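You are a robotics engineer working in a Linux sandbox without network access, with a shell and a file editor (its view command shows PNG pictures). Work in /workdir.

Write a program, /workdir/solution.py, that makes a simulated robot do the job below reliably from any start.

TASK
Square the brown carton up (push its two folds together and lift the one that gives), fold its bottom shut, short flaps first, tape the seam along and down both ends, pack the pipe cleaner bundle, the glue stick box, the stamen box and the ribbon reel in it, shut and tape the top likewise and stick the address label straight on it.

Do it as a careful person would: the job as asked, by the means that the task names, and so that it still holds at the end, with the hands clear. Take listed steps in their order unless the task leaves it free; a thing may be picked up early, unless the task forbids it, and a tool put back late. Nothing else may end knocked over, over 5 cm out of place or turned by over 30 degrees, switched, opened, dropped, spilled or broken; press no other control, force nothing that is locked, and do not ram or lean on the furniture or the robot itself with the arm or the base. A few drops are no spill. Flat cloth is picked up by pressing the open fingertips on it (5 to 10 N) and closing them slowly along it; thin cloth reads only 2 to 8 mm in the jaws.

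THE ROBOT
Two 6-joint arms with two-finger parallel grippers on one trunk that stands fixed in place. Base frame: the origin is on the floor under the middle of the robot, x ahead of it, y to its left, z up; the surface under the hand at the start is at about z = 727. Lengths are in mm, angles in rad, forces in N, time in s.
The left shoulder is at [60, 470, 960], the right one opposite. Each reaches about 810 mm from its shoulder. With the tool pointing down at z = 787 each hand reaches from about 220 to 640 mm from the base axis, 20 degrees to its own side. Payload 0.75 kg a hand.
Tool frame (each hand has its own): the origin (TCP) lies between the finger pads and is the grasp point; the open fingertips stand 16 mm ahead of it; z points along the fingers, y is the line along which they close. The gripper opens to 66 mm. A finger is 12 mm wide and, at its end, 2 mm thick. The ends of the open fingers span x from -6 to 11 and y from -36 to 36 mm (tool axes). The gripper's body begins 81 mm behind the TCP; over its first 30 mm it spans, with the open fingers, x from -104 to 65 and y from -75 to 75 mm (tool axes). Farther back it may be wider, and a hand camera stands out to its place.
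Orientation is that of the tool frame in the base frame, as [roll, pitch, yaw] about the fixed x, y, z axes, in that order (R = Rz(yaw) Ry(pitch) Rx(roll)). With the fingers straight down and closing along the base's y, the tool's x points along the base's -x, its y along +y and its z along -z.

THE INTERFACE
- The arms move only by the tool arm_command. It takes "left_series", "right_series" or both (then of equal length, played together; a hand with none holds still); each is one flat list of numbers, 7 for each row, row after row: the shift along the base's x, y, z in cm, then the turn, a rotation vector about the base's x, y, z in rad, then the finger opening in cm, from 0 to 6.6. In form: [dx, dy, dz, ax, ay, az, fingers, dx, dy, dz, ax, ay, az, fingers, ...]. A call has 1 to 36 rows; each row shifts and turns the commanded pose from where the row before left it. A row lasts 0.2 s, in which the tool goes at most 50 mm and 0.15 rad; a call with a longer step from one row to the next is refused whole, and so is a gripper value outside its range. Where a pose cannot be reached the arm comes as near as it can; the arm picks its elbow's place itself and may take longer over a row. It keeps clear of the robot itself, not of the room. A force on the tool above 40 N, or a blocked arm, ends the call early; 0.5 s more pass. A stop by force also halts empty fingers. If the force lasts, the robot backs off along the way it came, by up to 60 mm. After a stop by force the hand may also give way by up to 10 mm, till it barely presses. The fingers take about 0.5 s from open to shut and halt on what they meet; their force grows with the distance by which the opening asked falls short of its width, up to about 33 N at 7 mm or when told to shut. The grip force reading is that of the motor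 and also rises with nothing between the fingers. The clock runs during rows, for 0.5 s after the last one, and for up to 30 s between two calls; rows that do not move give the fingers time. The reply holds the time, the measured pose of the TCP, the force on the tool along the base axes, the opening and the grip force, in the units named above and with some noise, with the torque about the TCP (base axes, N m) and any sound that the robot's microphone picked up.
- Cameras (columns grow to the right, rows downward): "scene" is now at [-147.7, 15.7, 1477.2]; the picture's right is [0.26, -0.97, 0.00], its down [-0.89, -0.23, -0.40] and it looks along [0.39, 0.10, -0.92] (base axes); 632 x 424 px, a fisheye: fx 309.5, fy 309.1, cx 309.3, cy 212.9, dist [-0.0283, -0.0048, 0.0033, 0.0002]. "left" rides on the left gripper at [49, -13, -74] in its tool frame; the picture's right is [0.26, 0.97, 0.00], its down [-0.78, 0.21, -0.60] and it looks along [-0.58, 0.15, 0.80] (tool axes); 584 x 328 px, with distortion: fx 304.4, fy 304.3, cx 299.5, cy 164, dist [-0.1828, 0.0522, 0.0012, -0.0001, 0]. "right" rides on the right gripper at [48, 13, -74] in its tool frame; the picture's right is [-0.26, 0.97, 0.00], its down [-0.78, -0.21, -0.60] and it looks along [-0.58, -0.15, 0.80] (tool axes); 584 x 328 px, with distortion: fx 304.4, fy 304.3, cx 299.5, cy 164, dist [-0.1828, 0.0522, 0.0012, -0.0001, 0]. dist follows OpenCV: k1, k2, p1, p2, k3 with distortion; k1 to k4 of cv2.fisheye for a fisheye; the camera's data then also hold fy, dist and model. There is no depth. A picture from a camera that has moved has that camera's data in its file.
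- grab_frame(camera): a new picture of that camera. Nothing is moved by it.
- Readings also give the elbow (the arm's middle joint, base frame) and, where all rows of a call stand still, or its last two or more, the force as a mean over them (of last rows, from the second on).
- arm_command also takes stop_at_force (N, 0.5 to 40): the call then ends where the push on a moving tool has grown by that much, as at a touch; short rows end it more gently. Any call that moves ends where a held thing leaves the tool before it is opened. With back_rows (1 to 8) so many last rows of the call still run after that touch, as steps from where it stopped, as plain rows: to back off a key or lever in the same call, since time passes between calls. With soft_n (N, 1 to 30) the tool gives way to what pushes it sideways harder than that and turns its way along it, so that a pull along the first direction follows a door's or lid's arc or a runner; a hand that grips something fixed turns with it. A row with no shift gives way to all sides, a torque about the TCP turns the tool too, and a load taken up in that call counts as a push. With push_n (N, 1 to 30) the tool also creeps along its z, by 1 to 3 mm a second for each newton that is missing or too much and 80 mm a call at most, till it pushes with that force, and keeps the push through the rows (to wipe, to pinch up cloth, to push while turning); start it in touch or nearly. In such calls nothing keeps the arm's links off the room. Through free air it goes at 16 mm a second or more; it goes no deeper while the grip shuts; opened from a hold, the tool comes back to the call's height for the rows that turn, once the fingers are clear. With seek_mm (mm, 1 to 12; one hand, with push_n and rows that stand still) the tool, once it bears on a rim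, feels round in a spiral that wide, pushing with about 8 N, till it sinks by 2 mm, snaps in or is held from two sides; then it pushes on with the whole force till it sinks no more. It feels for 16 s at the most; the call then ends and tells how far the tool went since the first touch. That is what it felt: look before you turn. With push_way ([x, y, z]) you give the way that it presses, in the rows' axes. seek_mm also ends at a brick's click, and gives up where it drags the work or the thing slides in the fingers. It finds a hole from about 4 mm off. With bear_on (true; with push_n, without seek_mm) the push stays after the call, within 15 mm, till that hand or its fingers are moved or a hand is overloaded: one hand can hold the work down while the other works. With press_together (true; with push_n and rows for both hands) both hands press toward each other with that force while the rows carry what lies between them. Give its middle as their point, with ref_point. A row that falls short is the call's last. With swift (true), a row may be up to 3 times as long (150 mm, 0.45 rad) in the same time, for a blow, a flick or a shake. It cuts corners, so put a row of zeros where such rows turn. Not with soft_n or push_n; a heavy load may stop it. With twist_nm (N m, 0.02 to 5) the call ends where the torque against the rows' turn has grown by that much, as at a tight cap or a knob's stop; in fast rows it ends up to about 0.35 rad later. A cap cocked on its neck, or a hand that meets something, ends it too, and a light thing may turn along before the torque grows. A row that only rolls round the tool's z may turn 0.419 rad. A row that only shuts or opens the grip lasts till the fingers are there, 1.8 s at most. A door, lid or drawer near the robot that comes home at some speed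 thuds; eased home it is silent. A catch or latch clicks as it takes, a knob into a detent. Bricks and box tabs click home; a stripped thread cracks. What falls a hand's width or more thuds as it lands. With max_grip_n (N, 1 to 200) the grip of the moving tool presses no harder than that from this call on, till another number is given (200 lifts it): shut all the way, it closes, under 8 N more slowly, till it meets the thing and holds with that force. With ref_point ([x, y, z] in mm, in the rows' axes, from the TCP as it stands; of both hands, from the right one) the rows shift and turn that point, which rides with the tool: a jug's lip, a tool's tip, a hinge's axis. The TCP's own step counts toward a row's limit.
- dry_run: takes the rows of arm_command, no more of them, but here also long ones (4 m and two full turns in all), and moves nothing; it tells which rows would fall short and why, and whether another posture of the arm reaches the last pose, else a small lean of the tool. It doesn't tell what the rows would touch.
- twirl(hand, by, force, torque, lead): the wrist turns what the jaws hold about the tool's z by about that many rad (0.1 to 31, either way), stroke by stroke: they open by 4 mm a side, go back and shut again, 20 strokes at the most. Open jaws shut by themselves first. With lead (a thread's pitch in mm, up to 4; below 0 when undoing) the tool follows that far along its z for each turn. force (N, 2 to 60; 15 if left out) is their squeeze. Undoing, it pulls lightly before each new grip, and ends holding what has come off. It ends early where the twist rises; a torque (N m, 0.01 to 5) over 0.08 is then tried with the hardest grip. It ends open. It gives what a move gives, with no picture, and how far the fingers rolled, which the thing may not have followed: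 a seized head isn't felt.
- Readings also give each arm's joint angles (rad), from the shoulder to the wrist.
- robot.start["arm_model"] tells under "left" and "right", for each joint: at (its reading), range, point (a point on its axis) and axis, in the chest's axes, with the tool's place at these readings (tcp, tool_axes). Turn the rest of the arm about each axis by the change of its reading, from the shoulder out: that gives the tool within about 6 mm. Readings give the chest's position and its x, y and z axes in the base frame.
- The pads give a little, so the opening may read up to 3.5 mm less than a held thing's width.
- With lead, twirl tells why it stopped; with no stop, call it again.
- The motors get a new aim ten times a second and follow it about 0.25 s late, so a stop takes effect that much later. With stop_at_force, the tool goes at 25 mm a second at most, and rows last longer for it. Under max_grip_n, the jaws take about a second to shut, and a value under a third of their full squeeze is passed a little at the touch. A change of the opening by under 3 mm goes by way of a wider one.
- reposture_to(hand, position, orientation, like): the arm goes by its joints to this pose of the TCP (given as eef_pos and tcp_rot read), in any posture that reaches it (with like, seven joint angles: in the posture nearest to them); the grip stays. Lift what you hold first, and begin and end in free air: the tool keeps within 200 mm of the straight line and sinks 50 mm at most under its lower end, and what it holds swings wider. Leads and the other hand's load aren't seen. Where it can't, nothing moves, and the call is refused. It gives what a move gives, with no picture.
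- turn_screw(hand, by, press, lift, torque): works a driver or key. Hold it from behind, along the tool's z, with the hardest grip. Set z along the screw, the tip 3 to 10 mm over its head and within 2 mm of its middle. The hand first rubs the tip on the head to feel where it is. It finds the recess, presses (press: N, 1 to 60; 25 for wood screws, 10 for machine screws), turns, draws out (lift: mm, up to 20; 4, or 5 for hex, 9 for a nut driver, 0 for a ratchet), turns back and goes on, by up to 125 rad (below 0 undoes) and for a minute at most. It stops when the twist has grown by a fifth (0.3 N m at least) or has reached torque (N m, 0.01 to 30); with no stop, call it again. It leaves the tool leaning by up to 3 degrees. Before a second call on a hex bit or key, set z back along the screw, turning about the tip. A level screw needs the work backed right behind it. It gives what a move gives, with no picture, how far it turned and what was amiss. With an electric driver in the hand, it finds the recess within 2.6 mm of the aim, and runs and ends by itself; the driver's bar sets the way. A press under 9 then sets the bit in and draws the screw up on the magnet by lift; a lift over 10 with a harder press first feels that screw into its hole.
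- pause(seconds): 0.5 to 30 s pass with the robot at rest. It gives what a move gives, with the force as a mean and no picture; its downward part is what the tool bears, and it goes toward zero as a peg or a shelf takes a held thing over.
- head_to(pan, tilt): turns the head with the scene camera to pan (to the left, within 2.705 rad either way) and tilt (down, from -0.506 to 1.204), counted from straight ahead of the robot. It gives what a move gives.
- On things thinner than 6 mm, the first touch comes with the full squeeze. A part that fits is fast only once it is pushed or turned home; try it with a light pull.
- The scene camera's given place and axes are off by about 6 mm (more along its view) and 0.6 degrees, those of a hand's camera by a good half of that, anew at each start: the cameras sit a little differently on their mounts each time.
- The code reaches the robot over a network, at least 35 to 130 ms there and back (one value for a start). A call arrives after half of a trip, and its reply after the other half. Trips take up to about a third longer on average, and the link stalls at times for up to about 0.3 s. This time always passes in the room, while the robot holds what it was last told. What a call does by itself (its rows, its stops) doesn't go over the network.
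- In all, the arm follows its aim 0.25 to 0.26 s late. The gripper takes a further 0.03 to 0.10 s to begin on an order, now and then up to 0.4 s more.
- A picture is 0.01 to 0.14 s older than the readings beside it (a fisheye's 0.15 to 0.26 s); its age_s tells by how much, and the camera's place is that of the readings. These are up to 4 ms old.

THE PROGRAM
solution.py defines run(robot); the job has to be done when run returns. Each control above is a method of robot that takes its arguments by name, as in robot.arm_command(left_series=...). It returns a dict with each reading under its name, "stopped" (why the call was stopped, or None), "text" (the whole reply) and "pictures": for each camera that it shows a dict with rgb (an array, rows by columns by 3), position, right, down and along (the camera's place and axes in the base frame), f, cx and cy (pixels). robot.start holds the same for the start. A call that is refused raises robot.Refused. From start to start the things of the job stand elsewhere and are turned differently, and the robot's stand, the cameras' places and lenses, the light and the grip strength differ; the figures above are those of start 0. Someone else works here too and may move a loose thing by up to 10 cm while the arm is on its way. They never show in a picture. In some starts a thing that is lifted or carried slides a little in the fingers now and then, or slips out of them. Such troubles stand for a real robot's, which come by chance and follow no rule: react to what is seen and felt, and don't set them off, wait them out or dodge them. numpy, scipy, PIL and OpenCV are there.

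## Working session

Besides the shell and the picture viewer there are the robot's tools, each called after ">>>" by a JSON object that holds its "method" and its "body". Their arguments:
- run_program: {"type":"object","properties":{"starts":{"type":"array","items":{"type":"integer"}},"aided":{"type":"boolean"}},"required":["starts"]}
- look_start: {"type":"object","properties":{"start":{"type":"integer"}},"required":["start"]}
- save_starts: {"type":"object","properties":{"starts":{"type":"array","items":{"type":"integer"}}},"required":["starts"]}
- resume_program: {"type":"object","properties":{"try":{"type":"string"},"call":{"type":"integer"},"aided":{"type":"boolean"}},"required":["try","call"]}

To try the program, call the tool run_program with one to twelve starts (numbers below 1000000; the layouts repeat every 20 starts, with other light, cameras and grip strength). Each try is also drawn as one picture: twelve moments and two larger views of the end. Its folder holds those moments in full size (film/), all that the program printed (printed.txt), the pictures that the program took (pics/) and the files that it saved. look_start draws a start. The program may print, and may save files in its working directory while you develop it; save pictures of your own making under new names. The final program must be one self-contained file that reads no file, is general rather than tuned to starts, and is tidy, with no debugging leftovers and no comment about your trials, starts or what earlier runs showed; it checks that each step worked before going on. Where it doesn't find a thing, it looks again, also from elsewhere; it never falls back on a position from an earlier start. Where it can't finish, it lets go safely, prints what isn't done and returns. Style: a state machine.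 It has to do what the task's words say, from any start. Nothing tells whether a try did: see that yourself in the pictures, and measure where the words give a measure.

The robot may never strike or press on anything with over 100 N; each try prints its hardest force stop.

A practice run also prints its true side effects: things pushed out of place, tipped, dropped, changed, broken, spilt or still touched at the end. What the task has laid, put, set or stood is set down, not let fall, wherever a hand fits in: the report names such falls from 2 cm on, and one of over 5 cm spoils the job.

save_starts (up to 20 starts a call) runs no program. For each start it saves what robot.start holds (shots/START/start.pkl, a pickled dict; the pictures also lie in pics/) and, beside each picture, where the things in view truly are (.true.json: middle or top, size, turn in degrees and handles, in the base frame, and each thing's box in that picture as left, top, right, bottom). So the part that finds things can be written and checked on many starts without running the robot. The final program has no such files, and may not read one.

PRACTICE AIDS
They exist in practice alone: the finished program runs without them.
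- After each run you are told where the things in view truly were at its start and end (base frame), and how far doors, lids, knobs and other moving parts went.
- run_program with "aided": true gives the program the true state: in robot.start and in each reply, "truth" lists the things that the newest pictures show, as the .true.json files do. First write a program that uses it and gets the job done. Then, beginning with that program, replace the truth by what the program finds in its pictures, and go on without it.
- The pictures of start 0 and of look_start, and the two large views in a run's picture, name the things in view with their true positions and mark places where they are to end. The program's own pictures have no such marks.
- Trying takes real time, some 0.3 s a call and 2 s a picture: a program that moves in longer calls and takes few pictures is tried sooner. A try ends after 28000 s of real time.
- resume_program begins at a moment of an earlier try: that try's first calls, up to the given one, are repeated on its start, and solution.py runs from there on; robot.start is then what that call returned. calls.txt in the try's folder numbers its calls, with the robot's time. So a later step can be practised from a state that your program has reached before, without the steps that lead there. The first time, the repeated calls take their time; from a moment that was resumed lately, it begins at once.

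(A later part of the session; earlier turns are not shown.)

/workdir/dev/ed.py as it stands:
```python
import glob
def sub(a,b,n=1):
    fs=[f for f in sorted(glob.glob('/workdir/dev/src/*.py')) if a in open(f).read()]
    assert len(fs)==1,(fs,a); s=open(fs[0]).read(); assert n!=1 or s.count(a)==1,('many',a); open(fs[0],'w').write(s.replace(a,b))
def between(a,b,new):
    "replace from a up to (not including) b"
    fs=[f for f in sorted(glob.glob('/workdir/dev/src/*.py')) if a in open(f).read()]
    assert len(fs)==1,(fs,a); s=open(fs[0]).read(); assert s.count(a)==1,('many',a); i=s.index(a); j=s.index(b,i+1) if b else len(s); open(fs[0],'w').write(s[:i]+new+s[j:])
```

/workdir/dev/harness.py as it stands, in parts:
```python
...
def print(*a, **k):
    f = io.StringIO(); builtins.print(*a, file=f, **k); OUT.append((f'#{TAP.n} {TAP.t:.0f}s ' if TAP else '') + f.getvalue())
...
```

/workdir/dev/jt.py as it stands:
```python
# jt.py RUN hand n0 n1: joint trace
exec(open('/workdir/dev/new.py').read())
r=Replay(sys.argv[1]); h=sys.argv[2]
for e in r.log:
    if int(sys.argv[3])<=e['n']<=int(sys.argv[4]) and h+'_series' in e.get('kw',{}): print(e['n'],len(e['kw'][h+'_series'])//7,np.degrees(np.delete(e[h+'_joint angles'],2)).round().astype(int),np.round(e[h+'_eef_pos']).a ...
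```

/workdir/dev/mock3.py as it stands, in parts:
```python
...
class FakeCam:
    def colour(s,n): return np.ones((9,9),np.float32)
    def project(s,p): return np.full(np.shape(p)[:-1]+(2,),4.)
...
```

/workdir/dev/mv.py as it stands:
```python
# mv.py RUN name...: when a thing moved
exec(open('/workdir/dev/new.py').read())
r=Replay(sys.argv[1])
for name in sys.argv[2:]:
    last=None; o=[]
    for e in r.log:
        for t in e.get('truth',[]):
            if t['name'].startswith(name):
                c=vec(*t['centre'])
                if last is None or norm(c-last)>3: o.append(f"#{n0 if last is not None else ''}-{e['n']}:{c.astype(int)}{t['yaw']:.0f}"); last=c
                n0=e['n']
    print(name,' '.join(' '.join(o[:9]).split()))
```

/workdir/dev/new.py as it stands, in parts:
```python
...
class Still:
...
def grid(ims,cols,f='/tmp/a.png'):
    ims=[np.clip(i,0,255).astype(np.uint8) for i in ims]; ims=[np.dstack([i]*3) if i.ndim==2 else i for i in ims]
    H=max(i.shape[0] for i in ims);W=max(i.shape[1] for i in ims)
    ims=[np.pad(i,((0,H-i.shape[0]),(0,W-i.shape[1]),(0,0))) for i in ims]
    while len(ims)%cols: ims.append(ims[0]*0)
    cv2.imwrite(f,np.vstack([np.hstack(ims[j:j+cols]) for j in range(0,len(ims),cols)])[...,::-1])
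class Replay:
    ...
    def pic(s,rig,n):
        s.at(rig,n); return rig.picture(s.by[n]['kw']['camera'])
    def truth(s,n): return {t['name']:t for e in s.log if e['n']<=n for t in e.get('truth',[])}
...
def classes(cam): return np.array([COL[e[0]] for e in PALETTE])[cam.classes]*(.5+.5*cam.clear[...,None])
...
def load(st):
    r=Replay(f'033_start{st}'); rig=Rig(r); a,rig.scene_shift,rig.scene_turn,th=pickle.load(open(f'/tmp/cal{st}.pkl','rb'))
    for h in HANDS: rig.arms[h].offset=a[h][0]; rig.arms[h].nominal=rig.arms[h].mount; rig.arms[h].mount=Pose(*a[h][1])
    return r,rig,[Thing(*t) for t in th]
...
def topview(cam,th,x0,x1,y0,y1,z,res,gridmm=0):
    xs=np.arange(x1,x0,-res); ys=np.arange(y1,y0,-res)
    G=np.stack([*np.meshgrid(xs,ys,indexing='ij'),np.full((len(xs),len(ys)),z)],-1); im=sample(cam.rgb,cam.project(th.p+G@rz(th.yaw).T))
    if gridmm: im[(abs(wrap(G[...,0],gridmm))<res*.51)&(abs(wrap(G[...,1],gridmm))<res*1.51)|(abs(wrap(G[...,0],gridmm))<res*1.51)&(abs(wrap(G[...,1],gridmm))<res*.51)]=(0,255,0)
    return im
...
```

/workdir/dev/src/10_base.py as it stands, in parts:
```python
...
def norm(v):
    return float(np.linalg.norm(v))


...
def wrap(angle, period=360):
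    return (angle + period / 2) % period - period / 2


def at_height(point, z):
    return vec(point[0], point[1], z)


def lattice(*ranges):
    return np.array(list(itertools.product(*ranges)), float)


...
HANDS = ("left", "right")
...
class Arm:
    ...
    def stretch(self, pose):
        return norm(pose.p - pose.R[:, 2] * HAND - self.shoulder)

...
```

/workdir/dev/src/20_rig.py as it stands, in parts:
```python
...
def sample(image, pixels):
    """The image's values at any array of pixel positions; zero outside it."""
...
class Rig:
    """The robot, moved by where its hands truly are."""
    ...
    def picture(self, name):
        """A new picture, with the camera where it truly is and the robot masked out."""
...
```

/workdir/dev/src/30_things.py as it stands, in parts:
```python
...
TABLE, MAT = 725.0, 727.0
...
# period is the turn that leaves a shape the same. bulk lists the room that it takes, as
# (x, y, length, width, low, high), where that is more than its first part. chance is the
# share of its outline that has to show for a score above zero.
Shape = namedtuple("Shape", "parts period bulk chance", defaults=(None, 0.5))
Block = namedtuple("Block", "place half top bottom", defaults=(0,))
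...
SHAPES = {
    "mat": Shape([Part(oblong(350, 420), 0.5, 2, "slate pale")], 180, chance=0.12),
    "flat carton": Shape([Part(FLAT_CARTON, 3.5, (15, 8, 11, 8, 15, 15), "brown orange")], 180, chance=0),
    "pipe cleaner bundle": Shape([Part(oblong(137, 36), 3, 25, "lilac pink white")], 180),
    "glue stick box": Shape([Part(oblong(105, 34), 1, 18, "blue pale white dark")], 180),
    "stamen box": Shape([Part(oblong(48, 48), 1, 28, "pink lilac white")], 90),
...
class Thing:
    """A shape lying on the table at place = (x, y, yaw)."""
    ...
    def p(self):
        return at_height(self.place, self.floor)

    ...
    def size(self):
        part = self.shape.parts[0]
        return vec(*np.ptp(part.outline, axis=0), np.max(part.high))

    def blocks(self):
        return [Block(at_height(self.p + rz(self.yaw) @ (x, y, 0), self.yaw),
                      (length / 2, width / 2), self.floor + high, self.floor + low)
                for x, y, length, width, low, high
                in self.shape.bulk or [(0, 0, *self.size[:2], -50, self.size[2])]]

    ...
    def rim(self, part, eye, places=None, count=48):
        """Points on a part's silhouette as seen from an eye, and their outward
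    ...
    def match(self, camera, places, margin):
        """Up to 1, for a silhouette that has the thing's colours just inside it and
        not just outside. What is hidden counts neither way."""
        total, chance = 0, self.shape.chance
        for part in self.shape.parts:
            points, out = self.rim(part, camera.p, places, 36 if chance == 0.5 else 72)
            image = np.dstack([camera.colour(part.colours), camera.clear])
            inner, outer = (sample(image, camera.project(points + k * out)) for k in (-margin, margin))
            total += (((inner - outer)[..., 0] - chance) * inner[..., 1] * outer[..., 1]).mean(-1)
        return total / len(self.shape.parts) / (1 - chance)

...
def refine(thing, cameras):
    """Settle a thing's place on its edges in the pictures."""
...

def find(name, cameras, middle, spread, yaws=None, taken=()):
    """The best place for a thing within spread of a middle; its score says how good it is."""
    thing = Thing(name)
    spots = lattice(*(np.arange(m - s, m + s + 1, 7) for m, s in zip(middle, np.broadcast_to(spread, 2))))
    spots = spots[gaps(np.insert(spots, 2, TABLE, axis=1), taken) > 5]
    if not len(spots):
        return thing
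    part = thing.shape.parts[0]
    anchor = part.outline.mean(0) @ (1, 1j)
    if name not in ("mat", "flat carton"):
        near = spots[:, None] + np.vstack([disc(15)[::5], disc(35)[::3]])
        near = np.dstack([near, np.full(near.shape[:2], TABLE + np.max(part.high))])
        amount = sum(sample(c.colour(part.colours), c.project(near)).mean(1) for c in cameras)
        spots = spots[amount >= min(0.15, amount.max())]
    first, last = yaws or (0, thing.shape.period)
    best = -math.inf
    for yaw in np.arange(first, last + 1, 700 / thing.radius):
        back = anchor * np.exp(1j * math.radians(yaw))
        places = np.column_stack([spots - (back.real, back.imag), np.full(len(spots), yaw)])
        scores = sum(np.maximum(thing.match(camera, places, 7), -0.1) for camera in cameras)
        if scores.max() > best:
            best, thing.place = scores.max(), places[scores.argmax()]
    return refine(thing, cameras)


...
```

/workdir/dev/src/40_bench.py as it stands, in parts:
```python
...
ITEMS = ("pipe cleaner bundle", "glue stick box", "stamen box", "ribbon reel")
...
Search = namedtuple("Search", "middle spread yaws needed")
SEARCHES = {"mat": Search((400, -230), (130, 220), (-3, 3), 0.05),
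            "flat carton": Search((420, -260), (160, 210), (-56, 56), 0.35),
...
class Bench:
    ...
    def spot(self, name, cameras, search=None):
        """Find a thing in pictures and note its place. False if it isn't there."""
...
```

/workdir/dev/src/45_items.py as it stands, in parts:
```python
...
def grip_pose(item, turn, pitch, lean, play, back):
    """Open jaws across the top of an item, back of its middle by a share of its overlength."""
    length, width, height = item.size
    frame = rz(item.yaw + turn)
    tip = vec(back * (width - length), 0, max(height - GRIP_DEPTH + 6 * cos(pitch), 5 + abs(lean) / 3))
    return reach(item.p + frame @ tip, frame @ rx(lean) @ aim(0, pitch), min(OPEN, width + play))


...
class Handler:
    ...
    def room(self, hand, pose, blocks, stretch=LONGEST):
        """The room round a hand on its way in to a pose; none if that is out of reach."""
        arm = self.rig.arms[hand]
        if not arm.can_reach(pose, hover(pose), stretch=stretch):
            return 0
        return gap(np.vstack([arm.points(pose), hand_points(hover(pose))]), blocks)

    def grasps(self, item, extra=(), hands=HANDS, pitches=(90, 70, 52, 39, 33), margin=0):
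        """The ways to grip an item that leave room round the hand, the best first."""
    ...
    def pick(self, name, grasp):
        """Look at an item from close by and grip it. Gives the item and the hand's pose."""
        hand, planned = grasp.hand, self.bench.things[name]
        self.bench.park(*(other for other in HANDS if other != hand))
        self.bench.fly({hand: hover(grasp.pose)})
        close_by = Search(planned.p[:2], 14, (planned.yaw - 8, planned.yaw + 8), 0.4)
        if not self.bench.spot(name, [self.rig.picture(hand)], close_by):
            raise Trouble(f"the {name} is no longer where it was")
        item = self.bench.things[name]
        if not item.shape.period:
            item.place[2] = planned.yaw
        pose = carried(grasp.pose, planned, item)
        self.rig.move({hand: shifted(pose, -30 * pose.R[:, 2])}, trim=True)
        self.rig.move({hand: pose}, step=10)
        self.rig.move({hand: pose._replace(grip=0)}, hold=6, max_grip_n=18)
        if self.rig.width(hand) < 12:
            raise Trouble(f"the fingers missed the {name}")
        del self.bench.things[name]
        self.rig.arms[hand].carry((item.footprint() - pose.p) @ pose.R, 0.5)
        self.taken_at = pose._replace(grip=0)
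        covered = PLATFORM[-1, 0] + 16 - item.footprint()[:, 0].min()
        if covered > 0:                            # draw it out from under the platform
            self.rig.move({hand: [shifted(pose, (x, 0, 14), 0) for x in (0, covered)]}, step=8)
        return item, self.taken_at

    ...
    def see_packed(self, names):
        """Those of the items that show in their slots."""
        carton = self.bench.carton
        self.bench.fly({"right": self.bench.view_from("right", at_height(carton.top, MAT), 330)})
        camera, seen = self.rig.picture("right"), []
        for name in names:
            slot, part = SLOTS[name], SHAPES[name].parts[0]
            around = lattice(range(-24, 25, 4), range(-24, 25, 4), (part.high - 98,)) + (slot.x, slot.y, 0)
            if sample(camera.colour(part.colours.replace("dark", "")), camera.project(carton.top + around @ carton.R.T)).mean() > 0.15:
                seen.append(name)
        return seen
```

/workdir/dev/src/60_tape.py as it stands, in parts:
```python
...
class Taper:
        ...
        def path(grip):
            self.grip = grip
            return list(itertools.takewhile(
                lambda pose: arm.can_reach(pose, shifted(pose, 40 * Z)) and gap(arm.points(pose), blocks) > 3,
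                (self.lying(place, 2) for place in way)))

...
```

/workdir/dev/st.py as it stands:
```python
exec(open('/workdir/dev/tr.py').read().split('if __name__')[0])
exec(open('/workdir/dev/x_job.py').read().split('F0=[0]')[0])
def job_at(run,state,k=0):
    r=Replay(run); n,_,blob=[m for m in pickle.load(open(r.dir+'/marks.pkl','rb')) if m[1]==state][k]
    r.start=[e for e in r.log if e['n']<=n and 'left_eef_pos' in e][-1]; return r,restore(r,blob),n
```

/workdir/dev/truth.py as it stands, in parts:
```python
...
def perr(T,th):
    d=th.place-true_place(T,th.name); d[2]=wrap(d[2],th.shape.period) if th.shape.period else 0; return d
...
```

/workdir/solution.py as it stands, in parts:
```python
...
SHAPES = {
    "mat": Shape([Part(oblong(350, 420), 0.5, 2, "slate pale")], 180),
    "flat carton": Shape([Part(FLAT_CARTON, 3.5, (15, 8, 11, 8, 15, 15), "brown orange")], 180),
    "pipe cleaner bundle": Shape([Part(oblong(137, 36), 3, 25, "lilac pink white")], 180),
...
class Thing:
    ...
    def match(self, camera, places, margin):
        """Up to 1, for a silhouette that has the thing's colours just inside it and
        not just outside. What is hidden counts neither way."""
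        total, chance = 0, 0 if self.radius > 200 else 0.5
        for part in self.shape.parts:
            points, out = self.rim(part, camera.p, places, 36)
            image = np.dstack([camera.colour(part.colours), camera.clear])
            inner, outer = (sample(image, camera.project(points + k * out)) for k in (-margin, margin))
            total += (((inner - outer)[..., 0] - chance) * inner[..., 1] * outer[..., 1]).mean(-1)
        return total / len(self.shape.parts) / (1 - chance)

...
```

```bash
cd /workdir/dev; cat > /tmp/e.py <<'E'
exec(open('/workdir/dev/ed.py').read())
sub('1, 18, "blue pale white dark")]','1, 18, "blue pale white")]')
sub("""part.colours.replace("dark", "")""","part.colours")
sub("self.rim(part, camera.p, places, 36 if chance == 0.5 else 72)","self.rim(part, camera.p, places, 36)")
sub('''        amount = sum(sample(c.colour(part.colours), c.project(near)).mean(1) for c in cameras)
        spots = spots[amount >= min(0.15, amount.max())]''','''        telltale = "red" if "red" in part.colours else part.colours
        amount = sum(sample(c.colour(telltale), c.project(near)).mean(1) for c in cameras)
        spots = spots[amount >= min(0.15, amount.max() / 3)]''')
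E
python3 /tmp/e.py; OMP_NUM_THREADS=1 python3 pe.py gl,ri shots runs; cat > /tmp/q.py <<'E'
exec(open('/workdir/dev/st.py').read())
r=Replay('058_start6')
ims=[]
for c in (Rig(Still(6)).picture('scene'),Rig(Still(106)).picture('scene'),r.pic(Rig(r),r.frames[0][0])):
    th=Thing('mat'); print((th.match(c,lattice(range(313,440,10),(-333,),(0,)),7)*100).round())
    ims.append(topview(c,Thing('mat',(353,-330,0)),-200,280,-260,260,2,2)); c.rgb=np.float32(classes(c)); ims.append(topview(c,Thing('mat',(353,-330,0)),-200,280,-260,260,2,2))
grid(ims,6)
E
python3 /tmp/q.py
```

```text
glue stick box 50 median [ 0.9 11. ] low [(4, 0.46, 23), (104, 0.51, 19), ('054_start4', 0.61, 23), (13, 0.69, 2)] far [(18, 0.88, 27), ('058_start18', 0.89, 24), (4, 0.46, 23), (17, 0.9, 23)]
ribbon reel 53 median [ 1. 10.] low [(110, 0.9, 8), ('054_start8', 0.91, 21), (112, 0.92, 8), ('058_start18', 0.92, 24)] far [(18, 0.94, 28), ('058_start12', 0.98, 25), ('058_start18', 0.92, 24), (12, 1.0, 22)]
[ 5.  3.  4.  7.  8.  3.  3.  4.  6.  3.  2. 25.  2.]
[12. 11. 11. 12. 12. 14. 10. 11. 10. 11. 11.  6.  3.]
[14. 18. 17. 18. 20. 19. 15. 15. 22. 17. 12.  9. 14.]
```

View /tmp/a.png

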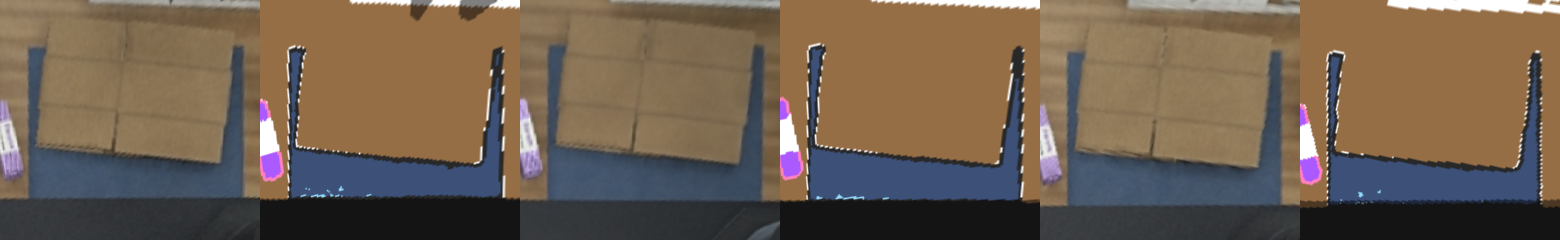

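```bash
cd /workdir/dev; cat > /tmp/e.py <<'E'
exec(open('/workdir/dev/ed.py').read())
sub('''# (x, y, length, width, low, high), where that is more than its first part. chance is the
# share of its outline that has to show for a score above zero.
Shape = namedtuple("Shape", "parts period bulk chance", defaults=(None, 0.5))''','''# (x, y, length, width, low, high), where that is more than its first part.
Shape = namedtuple("Shape", "parts period bulk", defaults=(None,))''')
sub('"slate pale")], 180, chance=0.12),','"slate pale")], 180),')
sub('"brown orange")], 180, chance=0),','"brown orange")], 180),')
sub("total, chance = 0, self.shape.chance","total, chance = 0, 0 if self.radius > 200 else 0.5")
sub('''def find(name, cameras, middle, spread, yaws=None, taken=()):
    """The best place for a thing within spread of a middle; its score says how good it is."""
    thing = Thing(name)
''','''def find_mat(cameras):
    """Much of the mat's edge is hidden, so take the nearest place that covers all that shows of it."""
    mat = Thing("mat")
    points = lattice(range(0, 750, 3), range(-660, 180, 3), (MAT,)).reshape(250, -1, 3)
    shown = np.max([sample(c.colour(mat.shape.parts[0].colours), c.project(points)) for c in cameras], axis=0)
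    covered = cv2.boxFilter(shown, -1, (mat.size[1::-1] / 3).astype(int), normalize=False,
                            borderType=cv2.BORDER_CONSTANT)
    mat.place = at_height(points.reshape(-1, 3)[(covered - points[..., 0] / 3).argmax()], 0)
    return refine(mat, cameras)


def find(name, cameras, middle, spread, yaws=None, taken=()):
    """The best place for a thing within spread of a middle; its score says how good it is."""
    if name == "mat":
        return find_mat(cameras)
    thing = Thing(name)
''')
sub('if name not in ("mat", "flat carton"):\n        near','if name != "flat carton":\n        near')
sub('Search((400, -230), (130, 220), (-3, 3), 0.05)','Search(None, None, None, 0.05)')
sub("Search(planned.p[:2], 14, (planned.yaw - 8, planned.yaw + 8), 0.4)","Search(planned.p[:2], 21, (planned.yaw - 12, planned.yaw + 12), 0.4)")
E
python3 /tmp/e.py; OMP_NUM_THREADS=1 python3 pe.py ma shots runs; cat > pc.py <<'E'
# pc.py: item finder on calibrated scene pictures of the runs
exec(open('/workdir/dev/st.py').read())
def one(b):
    o=[]; marks=pickle.load(open(f'/workdir/runs/{b}/marks.pkl','rb'))
    for st in ('make_room','pack'):
      for k in range(min(1 if st=='make_room' else 4,sum(m[1]==st for m in marks))):
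        r,job,n=job_at(b,st,k); f=[f[0] for f in r.frames if f[0]>n]
        if not f: continue
        c=r.pic(job.rig,f[0]); T=r.truth(f[0])
        for nm in job.loose:
            if nm.startswith(tuple(sys.argv[1].split(','))):
                ok=job.bench.spot(nm,[c]); o.append((nm,b,f[0],*((round(float(job.bench.things[nm].score),2),round(norm(perr(T,job.bench.things[nm])[:2]))) if ok else (0,0))))
    return o
if __name__=='__main__':
    import multiprocessing as mp
    if len(sys.argv)>3: SHAPES['glue stick box'].parts[0]=SHAPES['glue stick box'].parts[0]._replace(colours=sys.argv[3])
    R=sum(mp.Pool(2).map(one,[os.path.basename(d) for d in sorted(glob.glob('/workdir/runs/'+sys.argv[2]))]),[])
    for nm in ITEMS:
        v=[x[1:] for x in R if x[0]==nm]
        if v: print(nm,len(v),'missed',sum(x[2]==0 for x in v),'median',np.median([x[2:] for x in v],axis=0),'low',sorted(v,key=lambda x:x[2])[:5],'far',sorted(v,key=lambda x:-x[3])[:4])
E
export OMP_NUM_THREADS=1; python3 pc.py gl,pi,st,ri '05[48]_*';  python3 pc.py gl '05[48]_*' 'blue pale'
```

```text
mat 60 median [0.4 9.5] low [(107, 0.22, 14), (19, 0.25, 10), (112, 0.27, 9), ('052_start5', 0.27, 15)] far [(12, 0.4, 23), ('058_start12', 0.44, 23), (18, 0.43, 21), (0, 0.28, 20)]
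pipe cleaner bundle 54 missed 0 median [1. 3.] low [('058_start15', 33, 0.8, 5), ('058_start15', 226, 0.8, 5), ('054_start15', 33, 0.81, 6), ('058_start6', 306, 0.85, 10), ('054_start14', 33, 0.89, 1)] far [('058_start6', 252, 0.98, 13), ('058_start6', 273, 0.98, 13), ('058_start6', 293, 0.98, 13), ('058_start7', 290, 1.0, 12)]
glue stick box 66 missed 10 median [0.8 4. ] low [('054_start2', 33, 0, 0), ('058_start0', 33, 0, 0), ('058_start0', 260, 0, 0), ('058_start0', 305, 0, 0), ('058_start1', 326, 0, 0)] far [('054_start4', 317, 0.88, 12), ('054_start4', 303, 0.6, 10), ('058_start1', 310, 0.61, 10), ('058_start15', 33, 0.88, 10)]
stamen box 72 missed 0 median [1. 3.] low [('058_start9', 33, 0.55, 3), ('058_start9', 280, 0.55, 4), ('058_start9', 303, 0.55, 3), ('058_start9', 318, 0.55, 4), ('058_start9', 338, 0.55, 3)] far [('054_start6', 33, 0.99, 11), ('058_start6', 33, 1.0, 11), ('058_start6', 252, 1.0, 11), ('058_start12', 346, 1.0, 8)]
ribbon reel 77 missed 0 median [1. 6.] low [('058_start1', 346, 0.74, 4), ('058_start1', 326, 0.79, 3), ('054_start3', 33, 0.83, 10), ('058_start7', 269, 0.84, 2), ('054_start10', 33, 0.85, 9)] far [('054_start3', 33, 0.83, 10), ('058_start11', 283, 0.94, 10), ('058_start11', 297, 0.96, 10), ('058_start11', 318, 0.98, 10)]
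glue stick box 66 missed 10 median [0.8 4. ] low [('054_start2', 33, 0, 0), ('058_start0', 33, 0, 0), ('058_start0', 305, 0, 0), ('058_start1', 326, 0, 0), ('058_start1', 346, 0, 0)] far [('058_start12', 33, 0.9, 14), ('054_start4', 317, 0.75, 11), ('058_start6', 33, 0.82, 10), ('058_start6', 252, 0.81, 10)]
```

```bash
cd /workdir/dev; python3 mv.py 058_start0 glue | cut -c1-150 | head -8;  python3 mv.py 058_start15 ribb | cut -c1-150| head -5;  python3 mv.py 058_start6 pipe | cut -c1-150| head -12; python3 mv.py 058_start18 stam | cut -c1-150| head -6; python3 mv.py 058_start12 ribb | cut -c1-150 | head -4;  python3 mv.py 058_start1 glue | cut -c1-150 | head; ./pr 058_start18 150 | grep -E '^#(4[0-9]|5[0-9]|6[0-9]) '
```

```text
glue #-0:[234 61 734]0 #286-287:[228 18 734]1 #287-288:[226 7 734]1 #317-318:[245 6 743]1 #318-319:[246 5 936]1 #319-320:[ 360 -157 944]-176 #320-321:
ribb #-0:[289 109 737]-78 #320-321:[267 85 737]-79 #321-322:[253 71 737]-79 #345-346:[255 69 948]-79 #346-347:[ 390 -195 947]148 #347-348:[ 390 -196 9
pipe #-0:[337 -72 737]-166 #38-39:[335 -71 843]-165 #39-40:[542 157 848]-180 #40-41:[542 155 774]179 #41-42:[542 155 748]180 #42-43:[541 156 738]180 #
stam #-0:[243 -32 739]-81 #75-76:[241 -31 772]-82 #76-77:[267 -39 777]-90 #77-78:[267 -40 750]-90 #78-79:[266 -37 739]-90 #412-413:[264 -38 946]-90 #4
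ribb #-0:[577 37 737]5 #33-34:[595 40 738]3 #34-35:[623 44 737]4 #35-36:[645 47 737]4
glue #-0:[422 11 734]-7 #58-59:[481 -8 734]-8 #317-318:[481 -9 939]-9 #318-319:[ 548 -339 944]43 #319-320:[ 542 -341 769]44 #320-321:[ 547 -342 746]43
#44 101s   put [535.   88.6 752.6]
#45 102s == make_room -> make_room lw=2
#47 107s   spot glue stick box True 1 [ 7.8  2.9 -1.2] 0.75
#47 107s   flat [ 368.7 -348.8  -11.3] err [-3.7 -1.1  0.7]
#50 121s   spot stamen box False 1
#50 121s   pick stamen box left [240.4 -29.7 756. ] 66.0
#50 121s == make_room -> None lw=2
#50 121s make_room: the stamen box is no longer where it was
#58 137s   spot ribbon reel True 1 [8.4 4.1 0. ] 0.92
#58 137s   flat [ 368.7 -348.8  -11.3] err [-3.7 -1.1  0.7]
#61 150s   spot stamen box False 1
#61 150s   pick stamen box left [240.3 -29.8 756. ] 66.0
#61 150s == make_room -> None lw=2
#61 150s make_room: the stamen box is no longer where it was
#69 165s   spot ribbon reel True 1 [7.7 4.9 0. ] 0.98
#69 165s   flat [ 368.7 -348.8  -11.3] err [-3.7 -1.1  0.7]
```

```bash
cd /workdir/dev; python3 jt.py 058_start1 right 35 43; cat > /tmp/q.py <<'E'
exec(open('/workdir/dev/st.py').read())
for run,st,k,f,nm in (('058_start18','make_room',2,61,'stamen box'),('058_start9','pack',-1,391,'stamen box')):
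    r,job,n=job_at(run,st,k); p=job.bench.things[nm]; print(job.bench.spot(nm,[r.pic(job.rig,f)],Search(p.p[:2],21,(p.yaw-12,p.yaw+12),.4)),job.bench.things[nm].score)
r,job,n=job_at('058_start1','pack',2); print(job.bench.spot('glue stick box',[r.pic(job.rig,f) for f in (326,328,329)]),job.bench.things['glue stick box'].place)
r,job,n=job_at('058_start12','pack',-1); it=job.bench.things['ribbon reel']; print(it.place,job.bench.things['label'].place,job.bench.things['mat'].place)
H=job.handler; B=job.bench.blocks(it.name)
print(len(list(H.grasps(it))))
for hand in HANDS:
  for pitch in (60,52,45,39,33,25,18):
    o=[(round(H.room(hand,grip_pose(it,t,pitch,l,12,0),B,st)),round(wrap(t+it.yaw)),l) for st in (593,) for t in range(0,360,5) for l in (0,-13,13)]
    print(hand,pitch,max(o),round(min(job.rig.arms[hand].stretch(grip_pose(it,t,pitch,0,12,0)) for t in range(0,360,5))))
E
python3 /tmp/q.py
```

```text
36 2 [ 39  31 108  36  40 -67] [ 340 -140  780] 47.9 [-3 -2  2] 
37 4 [ 41  35 107  39  38 -69] [ 336 -131  756] 47.9 [-2  0  2] 
38 7 [ 41  35 107  39  38 -69] [ 336 -130  756] 39.2 [-3 -2  1] 
39 2 [ 41  30 107  36  41 -64] [ 336 -129  788] 33.2 [ 1  0 -3] 
40 16 [ 43  31 104  32  42 -55] [ 336 -119  790] 0.0 [ 2  3 -2] stopped in row 3 (right hand): the held thing left
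41 4 [ 43  31 104  32  42 -55] [ 336 -119  790] 0.0 [ 3  2 -2] 
True 0.7222222
True 1.0
True [ 548.4 -339.4   43.1]
[654.4  48.3  10.7] [524.9 146.   -3.4] [ 461.3 -229.1    0.1]
0
left 60 (0, 176, 13) 622
left 52 (0, 176, 13) 598
left 45 (0, 176, 13) 580
left 39 (0, 176, 13) 567
left 33 (0, 176, 13) 557
left 25 (0, 176, 13) 548
left 18 (0, 176, 13) 545
right 60 (0, 176, 13) 682
right 52 (0, 176, 13) 658
right 45 (0, 176, 13) 639
right 39 (0, 176, 13) 626
right 33 (0, 176, 13) 616
right 25 (0, 176, 13) 606
right 18 (0, 176, 13) 602
```

```bash
cd /workdir; wc -l dev/src/*.py
```

```text
   303 dev/src/10_base.py
   234 dev/src/20_rig.py
   270 dev/src/30_things.py
   146 dev/src/35_carton.py
   174 dev/src/40_bench.py
   153 dev/src/45_items.py
   281 dev/src/50_fold.py
   331 dev/src/60_tape.py
   285 dev/src/80_job.py
  2177 total
```

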